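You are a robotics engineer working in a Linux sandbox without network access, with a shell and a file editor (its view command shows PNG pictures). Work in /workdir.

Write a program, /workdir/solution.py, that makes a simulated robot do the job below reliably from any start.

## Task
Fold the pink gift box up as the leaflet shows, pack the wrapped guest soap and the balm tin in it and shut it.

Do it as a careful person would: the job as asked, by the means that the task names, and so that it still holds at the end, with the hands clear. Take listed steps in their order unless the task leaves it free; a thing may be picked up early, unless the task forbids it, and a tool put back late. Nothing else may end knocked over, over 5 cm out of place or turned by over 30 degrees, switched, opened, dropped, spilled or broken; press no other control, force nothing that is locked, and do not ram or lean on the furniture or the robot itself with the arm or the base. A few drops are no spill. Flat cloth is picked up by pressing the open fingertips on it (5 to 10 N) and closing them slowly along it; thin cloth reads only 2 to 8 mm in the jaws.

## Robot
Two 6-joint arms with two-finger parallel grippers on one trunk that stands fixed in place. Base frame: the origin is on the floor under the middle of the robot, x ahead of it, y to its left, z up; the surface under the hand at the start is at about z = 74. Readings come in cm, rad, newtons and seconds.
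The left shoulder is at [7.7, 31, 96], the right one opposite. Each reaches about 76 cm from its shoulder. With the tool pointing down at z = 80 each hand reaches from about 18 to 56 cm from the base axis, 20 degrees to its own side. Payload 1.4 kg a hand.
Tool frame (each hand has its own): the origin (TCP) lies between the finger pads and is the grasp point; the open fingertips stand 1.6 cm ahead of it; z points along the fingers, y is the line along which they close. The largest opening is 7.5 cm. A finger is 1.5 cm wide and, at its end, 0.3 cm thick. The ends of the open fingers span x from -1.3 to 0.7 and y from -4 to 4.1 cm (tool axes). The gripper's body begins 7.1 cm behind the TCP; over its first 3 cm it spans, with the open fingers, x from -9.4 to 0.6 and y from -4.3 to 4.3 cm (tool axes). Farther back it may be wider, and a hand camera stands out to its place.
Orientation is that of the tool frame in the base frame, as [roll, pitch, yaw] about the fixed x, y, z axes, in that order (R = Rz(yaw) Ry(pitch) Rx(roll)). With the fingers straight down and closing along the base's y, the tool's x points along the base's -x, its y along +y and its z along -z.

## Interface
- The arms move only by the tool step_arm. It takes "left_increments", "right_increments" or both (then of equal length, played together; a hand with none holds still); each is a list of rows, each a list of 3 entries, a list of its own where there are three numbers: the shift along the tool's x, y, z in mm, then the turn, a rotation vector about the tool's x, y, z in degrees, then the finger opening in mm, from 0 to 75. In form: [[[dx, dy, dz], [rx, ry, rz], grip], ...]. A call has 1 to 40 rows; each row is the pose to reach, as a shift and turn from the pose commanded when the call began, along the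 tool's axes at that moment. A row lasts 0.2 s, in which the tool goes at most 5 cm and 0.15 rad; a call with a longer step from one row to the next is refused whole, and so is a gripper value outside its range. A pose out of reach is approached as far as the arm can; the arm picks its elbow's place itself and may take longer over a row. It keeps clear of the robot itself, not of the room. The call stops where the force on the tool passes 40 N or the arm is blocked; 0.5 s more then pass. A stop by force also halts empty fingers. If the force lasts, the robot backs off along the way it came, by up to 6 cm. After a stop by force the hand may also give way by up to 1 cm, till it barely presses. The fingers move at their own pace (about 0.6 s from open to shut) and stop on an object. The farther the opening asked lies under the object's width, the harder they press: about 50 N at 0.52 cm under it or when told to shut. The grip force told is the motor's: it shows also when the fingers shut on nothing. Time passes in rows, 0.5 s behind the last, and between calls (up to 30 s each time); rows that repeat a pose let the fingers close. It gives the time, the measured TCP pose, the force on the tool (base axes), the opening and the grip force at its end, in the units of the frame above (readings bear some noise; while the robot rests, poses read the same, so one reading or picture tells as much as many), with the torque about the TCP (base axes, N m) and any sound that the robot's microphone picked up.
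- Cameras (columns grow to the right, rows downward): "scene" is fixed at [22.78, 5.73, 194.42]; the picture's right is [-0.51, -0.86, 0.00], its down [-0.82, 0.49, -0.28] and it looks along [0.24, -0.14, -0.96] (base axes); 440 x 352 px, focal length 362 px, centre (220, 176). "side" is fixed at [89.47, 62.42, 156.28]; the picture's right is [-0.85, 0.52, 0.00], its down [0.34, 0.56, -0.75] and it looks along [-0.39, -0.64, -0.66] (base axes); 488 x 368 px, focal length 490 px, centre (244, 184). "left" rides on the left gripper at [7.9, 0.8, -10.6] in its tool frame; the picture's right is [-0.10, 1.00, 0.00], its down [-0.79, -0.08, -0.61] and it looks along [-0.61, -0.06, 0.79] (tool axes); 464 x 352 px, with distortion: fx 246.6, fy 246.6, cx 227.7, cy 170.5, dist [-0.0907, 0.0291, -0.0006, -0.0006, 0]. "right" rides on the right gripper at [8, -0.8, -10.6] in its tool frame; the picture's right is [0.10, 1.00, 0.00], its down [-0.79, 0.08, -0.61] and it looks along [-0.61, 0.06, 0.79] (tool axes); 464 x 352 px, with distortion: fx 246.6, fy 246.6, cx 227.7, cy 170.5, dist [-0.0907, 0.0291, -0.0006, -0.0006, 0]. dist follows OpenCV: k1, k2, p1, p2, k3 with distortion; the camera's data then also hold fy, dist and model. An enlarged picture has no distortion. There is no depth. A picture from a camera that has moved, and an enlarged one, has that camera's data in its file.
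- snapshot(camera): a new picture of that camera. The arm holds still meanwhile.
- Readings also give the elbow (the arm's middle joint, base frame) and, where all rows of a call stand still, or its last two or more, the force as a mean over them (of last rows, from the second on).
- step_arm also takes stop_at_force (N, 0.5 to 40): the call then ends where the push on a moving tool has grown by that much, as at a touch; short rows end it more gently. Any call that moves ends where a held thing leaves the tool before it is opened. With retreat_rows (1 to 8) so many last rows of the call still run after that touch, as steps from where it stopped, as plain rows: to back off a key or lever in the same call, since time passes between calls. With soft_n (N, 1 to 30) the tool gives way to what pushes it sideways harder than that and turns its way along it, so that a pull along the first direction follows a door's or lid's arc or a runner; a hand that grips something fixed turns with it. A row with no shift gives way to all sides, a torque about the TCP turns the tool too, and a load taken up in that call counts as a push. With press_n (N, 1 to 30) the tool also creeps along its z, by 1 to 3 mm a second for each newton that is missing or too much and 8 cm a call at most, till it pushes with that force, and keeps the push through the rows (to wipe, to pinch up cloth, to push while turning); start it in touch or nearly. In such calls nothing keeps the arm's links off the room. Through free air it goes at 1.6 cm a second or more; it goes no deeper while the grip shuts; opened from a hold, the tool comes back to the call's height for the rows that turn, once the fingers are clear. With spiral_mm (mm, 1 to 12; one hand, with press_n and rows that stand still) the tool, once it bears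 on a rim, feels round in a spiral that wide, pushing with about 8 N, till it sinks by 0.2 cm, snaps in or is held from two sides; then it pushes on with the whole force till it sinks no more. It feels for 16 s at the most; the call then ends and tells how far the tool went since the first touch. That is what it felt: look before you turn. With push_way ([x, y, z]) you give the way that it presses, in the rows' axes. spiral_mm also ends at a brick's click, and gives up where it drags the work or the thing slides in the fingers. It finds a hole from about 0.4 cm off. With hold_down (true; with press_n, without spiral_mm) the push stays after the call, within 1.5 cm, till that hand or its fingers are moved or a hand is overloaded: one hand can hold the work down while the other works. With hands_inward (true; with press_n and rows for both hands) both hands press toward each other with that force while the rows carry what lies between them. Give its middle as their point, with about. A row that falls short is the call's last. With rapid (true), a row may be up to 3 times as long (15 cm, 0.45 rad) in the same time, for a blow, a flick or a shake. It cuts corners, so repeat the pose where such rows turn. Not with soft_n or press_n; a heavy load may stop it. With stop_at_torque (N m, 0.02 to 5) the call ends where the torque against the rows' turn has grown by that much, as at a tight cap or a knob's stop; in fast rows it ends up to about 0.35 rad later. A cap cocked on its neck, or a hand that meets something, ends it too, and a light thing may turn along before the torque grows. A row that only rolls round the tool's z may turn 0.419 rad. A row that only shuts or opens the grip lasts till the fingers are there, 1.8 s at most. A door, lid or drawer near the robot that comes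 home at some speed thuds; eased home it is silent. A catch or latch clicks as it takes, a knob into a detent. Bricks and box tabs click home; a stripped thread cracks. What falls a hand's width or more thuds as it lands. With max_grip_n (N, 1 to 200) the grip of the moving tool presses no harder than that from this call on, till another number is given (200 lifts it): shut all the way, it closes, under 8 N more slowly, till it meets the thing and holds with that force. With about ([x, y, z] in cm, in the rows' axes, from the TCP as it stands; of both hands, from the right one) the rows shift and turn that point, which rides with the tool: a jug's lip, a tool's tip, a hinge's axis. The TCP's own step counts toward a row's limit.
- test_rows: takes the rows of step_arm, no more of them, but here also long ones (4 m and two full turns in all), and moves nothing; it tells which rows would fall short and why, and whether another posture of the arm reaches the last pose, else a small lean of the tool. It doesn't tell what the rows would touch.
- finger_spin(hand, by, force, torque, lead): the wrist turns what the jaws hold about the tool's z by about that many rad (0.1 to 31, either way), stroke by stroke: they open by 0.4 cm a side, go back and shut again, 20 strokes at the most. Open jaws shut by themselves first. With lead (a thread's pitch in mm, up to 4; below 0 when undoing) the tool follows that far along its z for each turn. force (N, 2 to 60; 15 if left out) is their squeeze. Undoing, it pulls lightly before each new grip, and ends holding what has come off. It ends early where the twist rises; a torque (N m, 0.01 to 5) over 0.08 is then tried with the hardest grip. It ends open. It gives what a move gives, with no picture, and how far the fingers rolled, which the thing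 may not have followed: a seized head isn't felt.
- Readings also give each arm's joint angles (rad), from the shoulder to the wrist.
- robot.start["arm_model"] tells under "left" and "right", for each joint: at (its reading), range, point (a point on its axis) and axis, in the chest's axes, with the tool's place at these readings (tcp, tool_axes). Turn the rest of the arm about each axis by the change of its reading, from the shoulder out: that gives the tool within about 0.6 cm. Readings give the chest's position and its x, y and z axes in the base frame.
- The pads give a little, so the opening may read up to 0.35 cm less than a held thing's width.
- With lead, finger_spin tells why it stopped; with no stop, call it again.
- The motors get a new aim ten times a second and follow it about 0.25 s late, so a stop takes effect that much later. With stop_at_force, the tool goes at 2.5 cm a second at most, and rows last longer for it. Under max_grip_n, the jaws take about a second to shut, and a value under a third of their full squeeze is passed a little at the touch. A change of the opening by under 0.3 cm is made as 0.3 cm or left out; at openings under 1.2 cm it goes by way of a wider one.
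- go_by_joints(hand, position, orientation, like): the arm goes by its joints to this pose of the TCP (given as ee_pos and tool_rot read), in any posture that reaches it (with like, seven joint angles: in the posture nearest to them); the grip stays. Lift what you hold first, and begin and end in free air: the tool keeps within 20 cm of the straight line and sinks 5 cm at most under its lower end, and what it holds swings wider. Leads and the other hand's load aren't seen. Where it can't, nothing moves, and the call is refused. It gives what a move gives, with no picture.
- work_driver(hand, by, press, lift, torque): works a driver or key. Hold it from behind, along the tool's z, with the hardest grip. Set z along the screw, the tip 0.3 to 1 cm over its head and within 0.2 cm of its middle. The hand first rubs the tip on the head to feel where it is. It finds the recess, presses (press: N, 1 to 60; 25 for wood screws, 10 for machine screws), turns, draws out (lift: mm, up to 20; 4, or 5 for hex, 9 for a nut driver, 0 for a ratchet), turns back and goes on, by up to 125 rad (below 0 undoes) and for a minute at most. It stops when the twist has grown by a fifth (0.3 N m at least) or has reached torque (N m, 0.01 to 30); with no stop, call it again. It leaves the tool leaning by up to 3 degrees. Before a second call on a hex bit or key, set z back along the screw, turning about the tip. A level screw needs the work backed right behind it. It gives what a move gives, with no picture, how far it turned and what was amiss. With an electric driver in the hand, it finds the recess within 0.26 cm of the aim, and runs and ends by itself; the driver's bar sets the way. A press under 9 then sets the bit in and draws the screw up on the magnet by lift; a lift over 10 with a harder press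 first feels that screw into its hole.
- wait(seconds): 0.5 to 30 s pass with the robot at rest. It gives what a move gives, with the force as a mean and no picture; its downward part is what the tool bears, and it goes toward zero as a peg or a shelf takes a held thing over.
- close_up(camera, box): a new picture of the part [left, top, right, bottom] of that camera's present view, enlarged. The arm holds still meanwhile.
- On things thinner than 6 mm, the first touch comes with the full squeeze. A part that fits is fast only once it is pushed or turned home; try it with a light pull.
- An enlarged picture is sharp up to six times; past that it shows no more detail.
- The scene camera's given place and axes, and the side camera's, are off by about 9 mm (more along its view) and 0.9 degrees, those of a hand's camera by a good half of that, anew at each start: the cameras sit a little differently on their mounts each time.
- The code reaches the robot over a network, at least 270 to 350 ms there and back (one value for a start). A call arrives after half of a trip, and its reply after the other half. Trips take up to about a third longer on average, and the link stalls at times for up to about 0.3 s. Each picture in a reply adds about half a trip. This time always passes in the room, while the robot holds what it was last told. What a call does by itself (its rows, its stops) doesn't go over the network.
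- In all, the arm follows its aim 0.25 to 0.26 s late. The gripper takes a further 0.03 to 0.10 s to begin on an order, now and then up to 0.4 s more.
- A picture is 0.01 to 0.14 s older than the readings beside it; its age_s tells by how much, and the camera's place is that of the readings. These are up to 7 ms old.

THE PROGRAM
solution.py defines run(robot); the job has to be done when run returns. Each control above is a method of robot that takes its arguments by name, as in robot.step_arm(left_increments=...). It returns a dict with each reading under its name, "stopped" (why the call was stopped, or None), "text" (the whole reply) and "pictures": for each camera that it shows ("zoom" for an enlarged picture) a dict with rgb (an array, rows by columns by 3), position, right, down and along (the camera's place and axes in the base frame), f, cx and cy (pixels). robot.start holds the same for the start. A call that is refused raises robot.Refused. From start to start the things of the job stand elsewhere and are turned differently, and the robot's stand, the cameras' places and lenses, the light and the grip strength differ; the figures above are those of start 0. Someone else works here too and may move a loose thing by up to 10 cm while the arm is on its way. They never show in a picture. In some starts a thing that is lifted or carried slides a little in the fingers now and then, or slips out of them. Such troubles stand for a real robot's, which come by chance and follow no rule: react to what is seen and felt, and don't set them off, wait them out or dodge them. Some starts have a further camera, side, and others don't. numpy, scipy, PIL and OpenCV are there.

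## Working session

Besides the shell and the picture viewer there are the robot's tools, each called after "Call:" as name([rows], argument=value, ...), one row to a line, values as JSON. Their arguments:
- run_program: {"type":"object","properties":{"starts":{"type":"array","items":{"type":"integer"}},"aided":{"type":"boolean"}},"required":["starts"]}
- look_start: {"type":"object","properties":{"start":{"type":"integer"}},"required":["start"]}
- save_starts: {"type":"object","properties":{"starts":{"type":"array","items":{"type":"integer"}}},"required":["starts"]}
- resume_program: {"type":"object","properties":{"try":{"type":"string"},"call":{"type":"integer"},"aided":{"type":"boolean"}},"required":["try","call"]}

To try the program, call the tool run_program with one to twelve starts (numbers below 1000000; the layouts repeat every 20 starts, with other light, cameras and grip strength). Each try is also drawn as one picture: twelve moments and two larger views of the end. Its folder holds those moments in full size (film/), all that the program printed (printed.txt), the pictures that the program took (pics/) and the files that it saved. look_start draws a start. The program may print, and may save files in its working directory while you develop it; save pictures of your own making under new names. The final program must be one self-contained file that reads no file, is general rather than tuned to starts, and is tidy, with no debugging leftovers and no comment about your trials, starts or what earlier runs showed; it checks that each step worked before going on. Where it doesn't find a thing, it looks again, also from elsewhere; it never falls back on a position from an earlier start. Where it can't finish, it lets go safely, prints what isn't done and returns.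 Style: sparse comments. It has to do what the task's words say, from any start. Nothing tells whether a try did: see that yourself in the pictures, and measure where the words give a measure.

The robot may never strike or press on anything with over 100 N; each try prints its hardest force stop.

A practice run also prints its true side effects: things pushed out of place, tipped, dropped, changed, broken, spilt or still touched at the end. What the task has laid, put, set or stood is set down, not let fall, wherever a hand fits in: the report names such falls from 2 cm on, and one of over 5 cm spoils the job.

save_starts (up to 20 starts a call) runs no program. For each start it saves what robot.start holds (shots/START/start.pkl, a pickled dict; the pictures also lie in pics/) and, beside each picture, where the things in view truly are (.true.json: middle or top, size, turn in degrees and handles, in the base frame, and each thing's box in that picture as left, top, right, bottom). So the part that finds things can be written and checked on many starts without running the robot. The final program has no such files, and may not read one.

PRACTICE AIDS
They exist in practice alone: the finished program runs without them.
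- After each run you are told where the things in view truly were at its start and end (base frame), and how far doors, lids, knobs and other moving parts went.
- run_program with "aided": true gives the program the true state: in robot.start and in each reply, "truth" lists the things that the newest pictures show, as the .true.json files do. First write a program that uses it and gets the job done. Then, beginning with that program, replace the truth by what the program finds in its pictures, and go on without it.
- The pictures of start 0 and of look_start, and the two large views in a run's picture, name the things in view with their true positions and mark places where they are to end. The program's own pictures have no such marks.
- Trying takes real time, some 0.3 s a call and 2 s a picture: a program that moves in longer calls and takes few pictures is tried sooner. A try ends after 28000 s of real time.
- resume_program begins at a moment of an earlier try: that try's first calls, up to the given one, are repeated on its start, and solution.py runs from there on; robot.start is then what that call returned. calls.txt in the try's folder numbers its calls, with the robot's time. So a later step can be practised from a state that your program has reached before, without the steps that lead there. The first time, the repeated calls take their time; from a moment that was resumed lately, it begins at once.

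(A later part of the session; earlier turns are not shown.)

```bash
cd /workdir && head -40 runs/038_start4/printed.txt && wc -l src/*.py dev.py ex/*.py
```

```text
=>  x=37.6 y=-17.1 yaw=-88.4
(-3, 4, 42) 0.0 1.3 1.3 0.8 11.8 1.3 x=37.6 y=-17.1 yaw=-88.4
(-3, 1, 42) 0.0 1.5 1.5 0.7 1.7 1.5 x=37.6 y=-17.1 yaw=-88.4
(-3, 4, 30) 0.0 0.6 0.6 0.2 10.5 1.3 x=37.6 y=-17.1 yaw=-88.4
(-3, 7, 42) 0.0 0.8 0.8 -0.0 1.5 1.5 x=37.6 y=-17.2 yaw=-88.3
 [73]>> left hand OOR: row 12 (row 12: the arm can't take that pose from this posture; short by 0.7 cm and 0.0 rad)
(3, 4, 42) 1.5 1.4 1.4 1.4 8.8 1.4 x=37.7 y=-17.2 yaw=-88.4
 [79]>> left hand OOR: row 5 (row 5: the arm can't take that pose from this posture; short by 0.9 cm and 0.0 rad)
 [80]>> left hand OOR: row 8 (row 8: the arm can't take that pose from this posture; short by 2.4 cm and 0.052 rad)
 [82]>> left hand OOR: row 6 (row 6: the arm can't take that pose from this posture; short by 1.2 cm and 0.017 rad)
 [83]>> stopped in row 8 (left hand): the force on the tool passed its limit at 40 N (the readings are from after the 
(3, 1, 42) 1.4 0.0 0.0 0.0 1.4 -0.1 x=37.7 y=-17.9 yaw=-89.8
 [85]>> left hand OOR: row 5 (row 5: the arm can't take that pose from this posture; short by 0.9 cm and 0.0 rad)
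 [86]>> left hand OOR: row 9 (row 9: the arm can't take that pose from this posture; short by 0.9 cm and 0.017 rad)
 [88]>> left hand OOR: row 6 (row 6: the arm can't take that pose from this posture; short by 1.2 cm and 0.035 rad)
(3, 4, 30) -0.1 -0.0 -0.0 -0.0 -0.0 -0.0 x=37.3 y=-22.8 yaw=-91.5
 [91]>> left hand OOR: row 5 (row 5: the arm can't take that pose from this posture; short by 0.6 cm and 0.0 rad)
 [92]>> left hand OOR: row 1 (row 1: the arm can't take that pose from this posture; short by 0.4 cm and 0.017 rad)
 [93]>> left hand OOR: row 15 (row 15: the arm can't take that pose from this posture; short by 0.5 cm and 0.105 rad)
 [94]>> left hand OOR: row 1 (row 1: the arm can't take that pose from this posture; short by 0.6 cm and 0.087 rad)
(3, 7, 42) -0.0 -0.0 -0.0 -0.0 -0.0 -0.0 x=37.4 y=-24.7 yaw=-93.5

=>  x=37.4 y=-24.7 yaw=-93.5
 [100]>> stopped in row 12 (left hand): the arm was blocked (hand on something outside)
 [102]>> right hand OOR: row 14 (row 14: joint 4 at its end (1 is at the shoulder); short by 0.3 cm and 0.052 rad)
 [103]>> right hand OOR: row 4 (row 4: joint 4 at its end (1 is at the shoulder); short by 0.7 cm and 0.017 rad)
 [105]>> right hand OOR: row 8 (row 8: joint 4 at its end (1 is at the shoulder); short by 0.7 cm and 0.087 rad)
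 [106]>> right hand OOR: row 1 (row 1: joint 4 at its end (1 is at the shoulder); short by 0.7 cm and 0.035 rad)
(-3, 4, 42) 0.0 0.3 0.3 0.3 0.3 0.3 x=38.0 y=-22.3 yaw=-95.0
 [111]>> right hand OOR: row 9 (row 9: joint 4 at its end (1 is at the shoulder); short by 1.0 cm and 0.035 rad)
 [112]>> right hand OOR: row 1 (row 1: joint 4 at its end (1 is at the shoulder); short by 0.4 cm and 0.07 rad)
(-3, 1, 42) 0.0 0.1 0.1 0.1 0.1 0.1 x=38.1 y=-22.1 yaw=-95.0
 [117]>> right hand OOR: row 9 (row 9: joint 4 at its end (1 is at the shoulder); short by 0.8 cm and 0.052 rad)
 [118]>> right hand OOR: row 3 (row 3: joint 4 at its end (1 is at the shoulder); short by 0.9 cm and 0.017 rad)
(-3, 4, 30) 0.0 0.0 0.0 0.0 0.0 0.0 x=39.3 y=-18.5 yaw=-102.
(-3, 7, 42) 0.0 0.0 0.0 0.0 0.4 0.0 x=40.1 y=-16.7 yaw=-105.
(3, 4, 42) 0.0 0.0 0.0 0.0 0.0 0.0 x=40.1 y=-15.8 yaw=-101.
(3, 1, 42) 0.0 0.0 0.0 0.1 -0.1 -0.1 x=39.9 y=-14.8 yaw=-97.8
(3, 4, 30) 0.0 0.0 0.0 0.0 0.3 0.3 x=39.5 y=-13.7 yaw=-93.9
   88 src/10_geom.py
   91 src/20_box.py
  199 src/30_vision.py
  177 src/40_arm.py
  241 src/50_rig.py
  153 src/55_plan.py
   90 src/60_moves.py
   55 src/70_job.py
   78 dev.py
   13 ex/e1.py
   16 ex/e10.py
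   34 ex/e11.py
   34 ex/e12.py
   22 ex/e13.py
   23 ex/e14.py
   29 ex/e15.py
   11 ex/e16.py
   25 ex/e17.py
   21 ex/e2.py
   34 ex/e3.py
   42 ex/e4.py
   28 ex/e5.py
   21 ex/e6.py
   16 ex/e7.py
    9 ex/e8.py
   45 ex/e9.py
 1595 total
```

```bash
cd /workdir && cat src/10_geom.py src/20_box.py src/30_vision.py
```

```text
import cv2
import numpy as np
from numpy.linalg import inv, norm
from scipy.optimize import least_squares
from scipy.spatial import cKDTree
from scipy.spatial.transform import Rotation

TABLE = 74.0
DOWN = np.diag([-1.0, 1, -1])


class Trouble(Exception):
    """A step could not be done."""


# ---------------------------------------------------------------- geometry

def rmat(w):
    return Rotation.from_rotvec(w).as_matrix()


def rvec(R):
    return Rotation.from_matrix(R).as_rotvec()


def rx(a):
    return rmat(np.radians([a, 0, 0]))


def ry(a):
    return rmat(np.radians([0, a, 0]))


def rz(a):
    return rmat(np.radians([0, 0, a]))


def sin(a):
    return np.sin(np.radians(a))


def cos(a):
    return np.cos(np.radians(a))


def wrap(a):
    return (a + 180) % 360 - 180


def pose(R=np.eye(3), p=(0, 0, 0)):
    T = np.eye(4)
    T[:3, :3], T[:3, 3] = R, p
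    return T


def shift(x=0, y=0, z=0):
    return pose(p=(x, y, z))


def nudge(x):
    return pose(rmat(x[3:6]), x[:3])


def twist(T):
    return np.r_[T[:3, 3], rvec(T[:3, :3])]


def about(point, R):
    return pose(R, point - R @ point)


def apply(T, points):
    return np.asarray(points) @ T[:3, :3].T + T[:3, 3]


def spread(poses, points):
    return points @ np.swapaxes(poses[..., :3, :3], -1, -2) + poses[..., None, :3, 3]


def blend(A, B, t):
    R = A[:3, :3] @ rmat(t * rvec(A[:3, :3].T @ B[:3, :3]))
    return pose(R, (1 - t) * A[:3, 3] + t * B[:3, 3])


def cuboid(xs, ys, zs):
    return np.array([(x, y, z) for x in xs for y in ys for z in zs], float)


# ---------------------------------------------------------------- the box
# Box axes: u toward the lid, v to the left, z up. A state holds the floor's
# x, y and yaw and, under each panel's name, the fold of its crease in degrees.

CARD = 0.3
SIDES = {1: 'L', -1: 'R'}


def make_panels():
    """Each panel's parent, a point on its crease, the crease's axis and its outline in the flat blank."""
    def flip(points, su, sv):
        return [(su * u, sv * v) for u, v in points]

    ear = [(5.95, 8.5), (5.95, 13.25), (6.4, 13.65), (10.7, 13.65), (12.15, 11.1), (12.25, 8.5)]
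    wing = [(12.6, 7.7), (12.85, 8.8), (13.5, 10.1), (14.5, 11.4), (15.8, 12.55), (17.3, 13.55),
            (20.5, 13.55), (22.5, 7.7)]
    outer = [(-5.78, 8.82), (5.78, 8.82), (5.78, 15.63), (-5.78, 15.63)]
    top = [(-5.35, 15.63), (5.35, 15.63), (5.35, 16.32), (-5.35, 16.32)]
    inner = [(-5.35, 16.32), (5.35, 16.32), (5.1, 23.0), (-5.1, 23.0)]
    corner = [(27.4 + 2 * sin(a), 5.3 + 2 * cos(a)) for a in (0, 30, 60, 90)]
    notch = [(-12.45 + 1.05 * sin(a), 1.05 * cos(a)) for a in (0, 45, 90, 135, 180)]
    panels = {
        'floor': (None, (0, 0), (1, 0), [(-5.65, -8.82), (5.65, -8.82), (5.65, 8.82), (-5.65, 8.82)]),
        'front': ('floor', (-5.65, 0), (0, 1), [(-5.65, -8.5), (-5.65, 8.5), (-12.45, 8.5), *notch, (-12.45, -8.5)]),
        'back': ('floor', (5.65, 0), (0, -1), [(5.65, -8.5), (5.65, 8.5), (12.45, 8.5), (12.45, -8.5)]),
        'lid': ('back', (12.45, 0), (0, -1), [(12.45, -7.75), (12.45, 7.75), (23.3, 7.75), (23.3, -7.75)]),
        'tuck': ('lid', (23.3, 0), (0, -1), [(23.3, -7.3), (23.3, 7.3), *corner, *flip(corner, 1, -1)[::-1]])}
    for k, side in SIDES.items():
        panels['front ear' + side] = ('front', (0, 8.5 * k), (k, 0), flip(ear, -1, k))
        panels['back ear' + side] = ('back', (0, 8.5 * k), (k, 0), flip(ear, 1, k))
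        panels['wing' + side] = ('lid', (0, 7.7 * k), (k, 0), flip(wing, 1, k))
        panels['outer' + side] = ('floor', (0, 8.82 * k), (k, 0), flip(outer, 1, k))
        panels['top' + side] = ('outer' + side, (0, 15.63 * k), (k, 0), flip(top, 1, k))
        panels['inner' + side] = ('top' + side, (0, 16.32 * k), (k, 0), flip(inner, 1, k))
    return panels


PANELS = make_panels()
NAMES = list(PANELS)
OUTLINES = [np.c_[p[3], np.zeros(len(p[3]))] for p in PANELS.values()]


def box_axes(state):
    return pose(rz(state['yaw']), (state['x'], state['y'], TABLE))


def panel_frames(state):
    """For each panel, the map from the flat blank to the base frame."""
    frames = {None: box_axes(state) @ shift(z=CARD / 2)}
    for name, (parent, pivot, axis, _) in PANELS.items():
        R = rmat(np.array([*axis, 0.0]) * np.radians(state.get(name, 0)))
        frames[name] = frames[parent] @ about(np.array([*pivot, 0.0]), R)
    return np.array([frames[name] for name in NAMES])


def panel_corners(state):
    return [apply(T, outline) for T, outline in zip(panel_frames(state), OUTLINES)]


def make_rim(spacing=0.5):
    """Points along all outlines and slots: their panels, places and outward normals."""
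    rows = []
    for i, outline in enumerate(OUTLINES):
        poly = outline[:, :2]
        after = np.roll(poly, -1, 0)
        turn = np.sign(np.sum(poly[:, 0] * after[:, 1] - poly[:, 1] * after[:, 0]))
        for a, b in zip(poly, after):
            t = (b - a) / norm(b - a)
            n = max(1, int(norm(b - a) / spacing))
            rows += [[i, *(a + (k + 0.5) / n * (b - a)), turn * t[1], -turn * t[0]] for k in range(n)]
    for u in (-2.93, 2.93):
        for v in (-8.17, 8.17):
            for du in (-0.7, -0.35, 0, 0.35, 0.7):
                rows += [[0, u + du, v + 0.23, 0, -1], [0, u + du, v - 0.23, 0, 1]]
            rows += [[0, u + 1.17, v, -1, 0], [0, u - 1.17, v, 1, 0]]
    rows = np.array(rows)
    return rows[:, 0].astype(int), rows[:, 1:3], rows[:, 3:5]


def half_planes(outline):
    hull = cv2.convexHull(np.float32(outline[:, :2]))[:, 0].astype(float)
    t = np.roll(hull, -1, 0) - hull
    n = np.c_[t[:, 1], -t[:, 0]] / norm(t, axis=1)[:, None]
    n *= np.sign(np.sum(n * (hull - hull.mean(0)), 1))[:, None]
    return n, np.sum(n * hull, 1)


RIM_PANEL, RIM_UV, RIM_OUT = make_rim()
BOUNDS = [half_planes(outline) for outline in OUTLINES]


# ---------------------------------------------------------------- pictures

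def sample(image, px):
    px = np.float32(px)
    return cv2.remap(image, px[..., 0], px[..., 1], cv2.INTER_LINEAR, borderMode=cv2.BORDER_REPLICATE)


def camera_pose(picture):
    R = np.array([picture['right'], picture['down'], picture['along']]).T
    return pose(Rotation.from_matrix(R).as_matrix(), picture['position'])


class View:
    """A picture with its camera's pose T, its pinkness and the parts that the robot hides."""

    def __init__(self, picture, T):
        self.rgb, self.T = picture['rgb'], T
        self.h, self.w = self.rgb.shape[:2]
        self.f, self.dist = picture['f'], picture.get('dist')
        self.centre = np.array([picture['cx'], picture['cy']]) - 0.5
        R, G, B = cv2.split(cv2.GaussianBlur(self.rgb.astype(np.float32), (0, 0), 0.8) + 8)
        gate = np.clip((np.log(B / G) + 0.3) / 0.15, 0, 1) * np.clip((0.95 - np.log(R / G)) / 0.2, 0, 1)
        self.pink = np.maximum(R + B - 2 * G, 0) * gate
        self.card = (np.log(R / G) > 0.2) & (gate > 0.5) & (R > B) & (self.pink > 15)
        self.hidden = np.zeros((self.h, self.w), np.uint8)

    def depth(self, points):
        return (points - self.T[:3, 3]) @ self.T[:3, 2]

    def project(self, points, T=None):
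        T = self.T if T is None else T
        Q = (points - T[:3, 3]) @ T[:3, :3]
        x, y = (Q[..., i] / np.maximum(Q[..., 2], 0.5) for i in (0, 1))
        if self.dist is not None:
            k1, k2, p1, p2 = self.dist[:4]
            r2 = np.minimum(x * x + y * y, 2.5)
            k = 1 + k1 * r2 + k2 * r2 * r2
            x, y = (x * k + 2 * p1 * x * y + p2 * (r2 + 2 * x * x),
                    y * k + 2 * p2 * x * y + p1 * (r2 + 2 * y * y))
        return np.stack([x, y], -1) * self.f + self.centre

    def shows(self, points, border=3):
        px = self.project(points)
        ok = (self.depth(points) > 3) & (px > border).all(-1) & (px < np.array([self.w, self.h]) - border - 1).all(-1)
        ok[ok] = self.hidden[px[ok][:, 1].astype(int), px[ok][:, 0].astype(int)] == 0
        return ok

    def on_plane(self, px, z):
        xy = (np.asarray(px, float).reshape(-1, 2) - self.centre) / self.f
        if self.dist is not None:
            xy = cv2.undistortPoints(xy[:, None], np.eye(3), np.array(self.dist))[:, 0]
        rays = np.c_[xy, np.ones(len(xy))] @ self.T[:3, :3].T
        return self.T[:3, 3] + rays * ((z - self.T[2, 3]) / rays[:, 2])[:, None]

    def hide(self, hulls, grow=4):
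        for points in hulls:
            points = points[self.depth(points) > 1.5]
            if len(points) > 2:
                hull = cv2.convexHull(np.clip(self.project(points), -5000, 5000).astype(np.int32))
                cv2.fillConvexPoly(self.hidden, hull, 1)
                cv2.polylines(self.hidden, [hull], True, 1, 2 * grow)


class TableMap:
    """A grid over the table; rows run along x and columns along y."""

    def __init__(self, cell, z=TABLE):
        self.cell, self.origin = cell, np.array([-15.0, -85.0])
        X, Y = np.meshgrid(np.arange(-15, 100, cell), np.arange(-85, 70, cell), indexing='ij')
        self.points = np.stack([X, Y, np.full_like(X, z)], -1)

    def pixels(self, points):
        return ((np.asarray(points)[..., :2] - self.origin) / self.cell)[..., ::-1]

    def draw(self, view, image):
        return sample(image, view.project(self.points))


def find_blank(view, near=None):
    """The place of the flat blank that fits the card seen best, and how much of it shows as card."""
    grid = TableMap(0.6, TABLE + CARD)
    seen = view.shows(grid.points)
    evidence = (grid.draw(view, np.float32(view.card)) * 2 - 1) * seen
    allowed = np.ones_like(seen) if near is None else norm(grid.points[..., :2] - (near['x'], near['y']), axis=-1) < 8
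    best = (-np.inf, None)
    for yaw in np.arange(-180, 180, 3) if near is None else near['yaw'] + np.arange(-10, 11, 2):
        shape = np.zeros((105, 105), np.float32)
        for corners in panel_corners({'x': 0, 'y': 0, 'yaw': yaw}):
            cv2.fillPoly(shape, [np.int32(np.round(corners[:, 1::-1] / grid.cell + 52))], 1)
        score = np.where(allowed, cv2.filter2D(evidence, -1, shape, borderType=cv2.BORDER_CONSTANT), -np.inf)
        at = np.unravel_index(np.argmax(score), score.shape)
        if score[at] / shape.sum() > best[0]:
            best = (score[at] / shape.sum(), {'x': grid.points[at][0], 'y': grid.points[at][1], 'yaw': float(yaw)})
    return best[1], best[0]


def ray_hits(frames, eye, points):
    """The part of the way from the eye to each point at which each panel is met."""
    hits = np.full((len(frames), len(points)), np.inf)
    for i, (T, (normals, limits)) in enumerate(zip(frames, BOUNDS)):
        e, d = (eye - T[:3, 3]) @ T[:3, :3], (points - eye) @ T[:3, :3]
        t = (np.sign(e[2]) * CARD / 2 - e[2]) / np.where(abs(d[:, 2]) < 1e-9, 1e-9, d[:, 2])
        inside = ((e[:2] + t[:, None] * d[:, :2]) @ normals.T < limits + 0.03).all(1) & (t > 0)
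        hits[i, inside] = t[inside]
    return hits


def place_points(frames, panel, local):
    return np.einsum('nij,nj->ni', frames[panel, :3, :3], local) + frames[panel, :3, 3]


class Rim:
    """The card's edges that a view should show, matched to the edges found up to reach pixels off."""

    def __init__(self, view, state, reach):
        self.view = view
        frames, eye = panel_frames(state), view.T[:3, 3]
        facing = np.sign(np.einsum('ij,ij->i', eye - frames[:, :3, 3], frames[:, :3, 2]))
        local = np.c_[RIM_UV, facing[RIM_PANEL] * CARD / 2]
        P = place_points(frames, RIM_PANEL, local)
        out = np.einsum('nij,nj->ni', frames[RIM_PANEL, :3, :2], RIM_OUT)
        px = view.project(P)
        along = view.project(P + 0.05 * np.cross(frames[RIM_PANEL, :3, 2], out)) - px
        normal = np.c_[along[:, 1], -along[:, 0]] / (norm(along, axis=1)[:, None] + 1e-9)
        breadth = np.sum(normal * (view.project(P + 0.05 * out) - px), 1) * 20
        normal *= np.sign(breadth)[:, None]
        ok = view.shows(P) & (abs(breadth) * view.depth(P) > 0.15 * view.f)
        distance = norm(P - eye, axis=1)
        hits = ray_hits(frames, eye, P - 0.1 * out)
        hits[RIM_PANEL, np.arange(len(P))] = np.inf
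        ok &= (hits.min(0) - 1) * distance > -0.25
        hits = ray_hits(frames, eye, P + 0.4 * out)
        hits[0, (RIM_PANEL == 0) & (abs(RIM_UV) < (5, 8.5)).all(1)] = np.inf
        ok &= (hits.min(0) - 1) * distance > 0.8
        self.panel, self.local, self.px, self.normal = RIM_PANEL[ok], local[ok], px[ok], normal[ok]
        self.seen, self.weight = self.px, np.zeros(0)
        if ok.any():
            self.match(reach)

    def match(self, reach):
        steps = np.arange(-reach - 2, reach + 3)
        px = self.px[:, None] + steps[None, :, None] * self.normal[:, None]
        m, hidden = sample(self.view.pink, px), sample(self.view.hidden, px) > 0
        drop = m[:, 1:-3] - m[:, 3:-1] + 0.5 * (m[:, :-4] - m[:, 4:])
        drop /= 1.5 * np.maximum(m[:, :-4], m[:, 1:-3]) + 20
        drop[hidden[:, 4:] | hidden[:, :-4]] = 0
        steps = steps[2:-2]
        k = np.clip(np.argmax(drop * (1 - 0.4 * (steps / reach) ** 2), 1), 1, len(steps) - 2)
        a, b, c = (drop[np.arange(len(k)), k + j] for j in (-1, 0, 1))
        offset = steps[k] + np.clip(0.5 * (a - c) / np.minimum(a - 2 * b + c, -1e-6), -1, 1)
        self.seen = self.px + offset[:, None] * self.normal
        self.weight = np.clip((b - 0.1) / 0.25, 0, 1)

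    def error(self, frames, T=None):
        px = self.view.project(place_points(frames, self.panel, self.local), T)
        return np.sum((px - self.seen) * self.normal, 1)


def robust_fit(error, weight, x, sigma, scale, rounds=2):
    """Fits x, held toward zero by sigma; returns x and its information matrix."""
    for _ in range(rounds):
        e = error(x)
        J = np.stack([(error(x + 1e-3 * s * d) - e) / (1e-3 * s) for s, d in zip(sigma, np.eye(len(x)))], 1)
        step = np.zeros(len(x))
        for _ in range(4):
            w = weight / (1 + ((e + J @ step) / scale) ** 2) ** 2 / (2 * scale) ** 2
            H = J.T @ (J * w[:, None]) + np.diag(sigma ** -2.0)
            step = -np.linalg.solve(H, J.T @ (w * e) + x / sigma ** 2)
        x = x + step
    return x, H


def locate_camera(view, state):
    """Moves the view's camera till the box fits; returns the pose's information matrix, or None."""
    start, frames, x = view.T, panel_frames(state), np.zeros(6)
    for reach in (24, 14, 8, 4, 3):
        rim = Rim(view, state, reach)
        if len(rim.weight) < 80:
            return None
        x, H = robust_fit(lambda x: rim.error(frames, start @ nudge(x)), rim.weight, x,
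                          np.repeat([1.5, 0.05], 3), reach / 3)
        view.T = start @ nudge(x)
    return H if np.mean((rim.weight > 0.3) & (abs(rim.error(frames)) < 2)) > 0.65 else None


def fingertip_ray(picture):
    """Where the one dark finger in an enlarged picture ends, on the camera's unit plane."""
    f, level = picture['f'], cv2.GaussianBlur(picture['rgb'].max(2), (0, 0), 1.0)
    quarter = len(level) // 4
    dark = level < 0.6 * np.percentile(level[-quarter:], 5) + 0.4 * np.median(level[:quarter])
    n, labels, stats, _ = cv2.connectedComponentsWithStats(
        cv2.morphologyEx(np.uint8(dark), cv2.MORPH_OPEN, np.ones((5, 5))))
    if n < 2:
        return None
    rows, cols = np.nonzero(labels == 1 + np.argmax(stats[1:, 4]))
    end = rows < rows.min() + 0.01 * f
    return np.array([cols[end].mean() + 0.5 - picture['cx'], rows[end].mean() - 0.006 * f + 0.5 - picture['cy']]) / f
```

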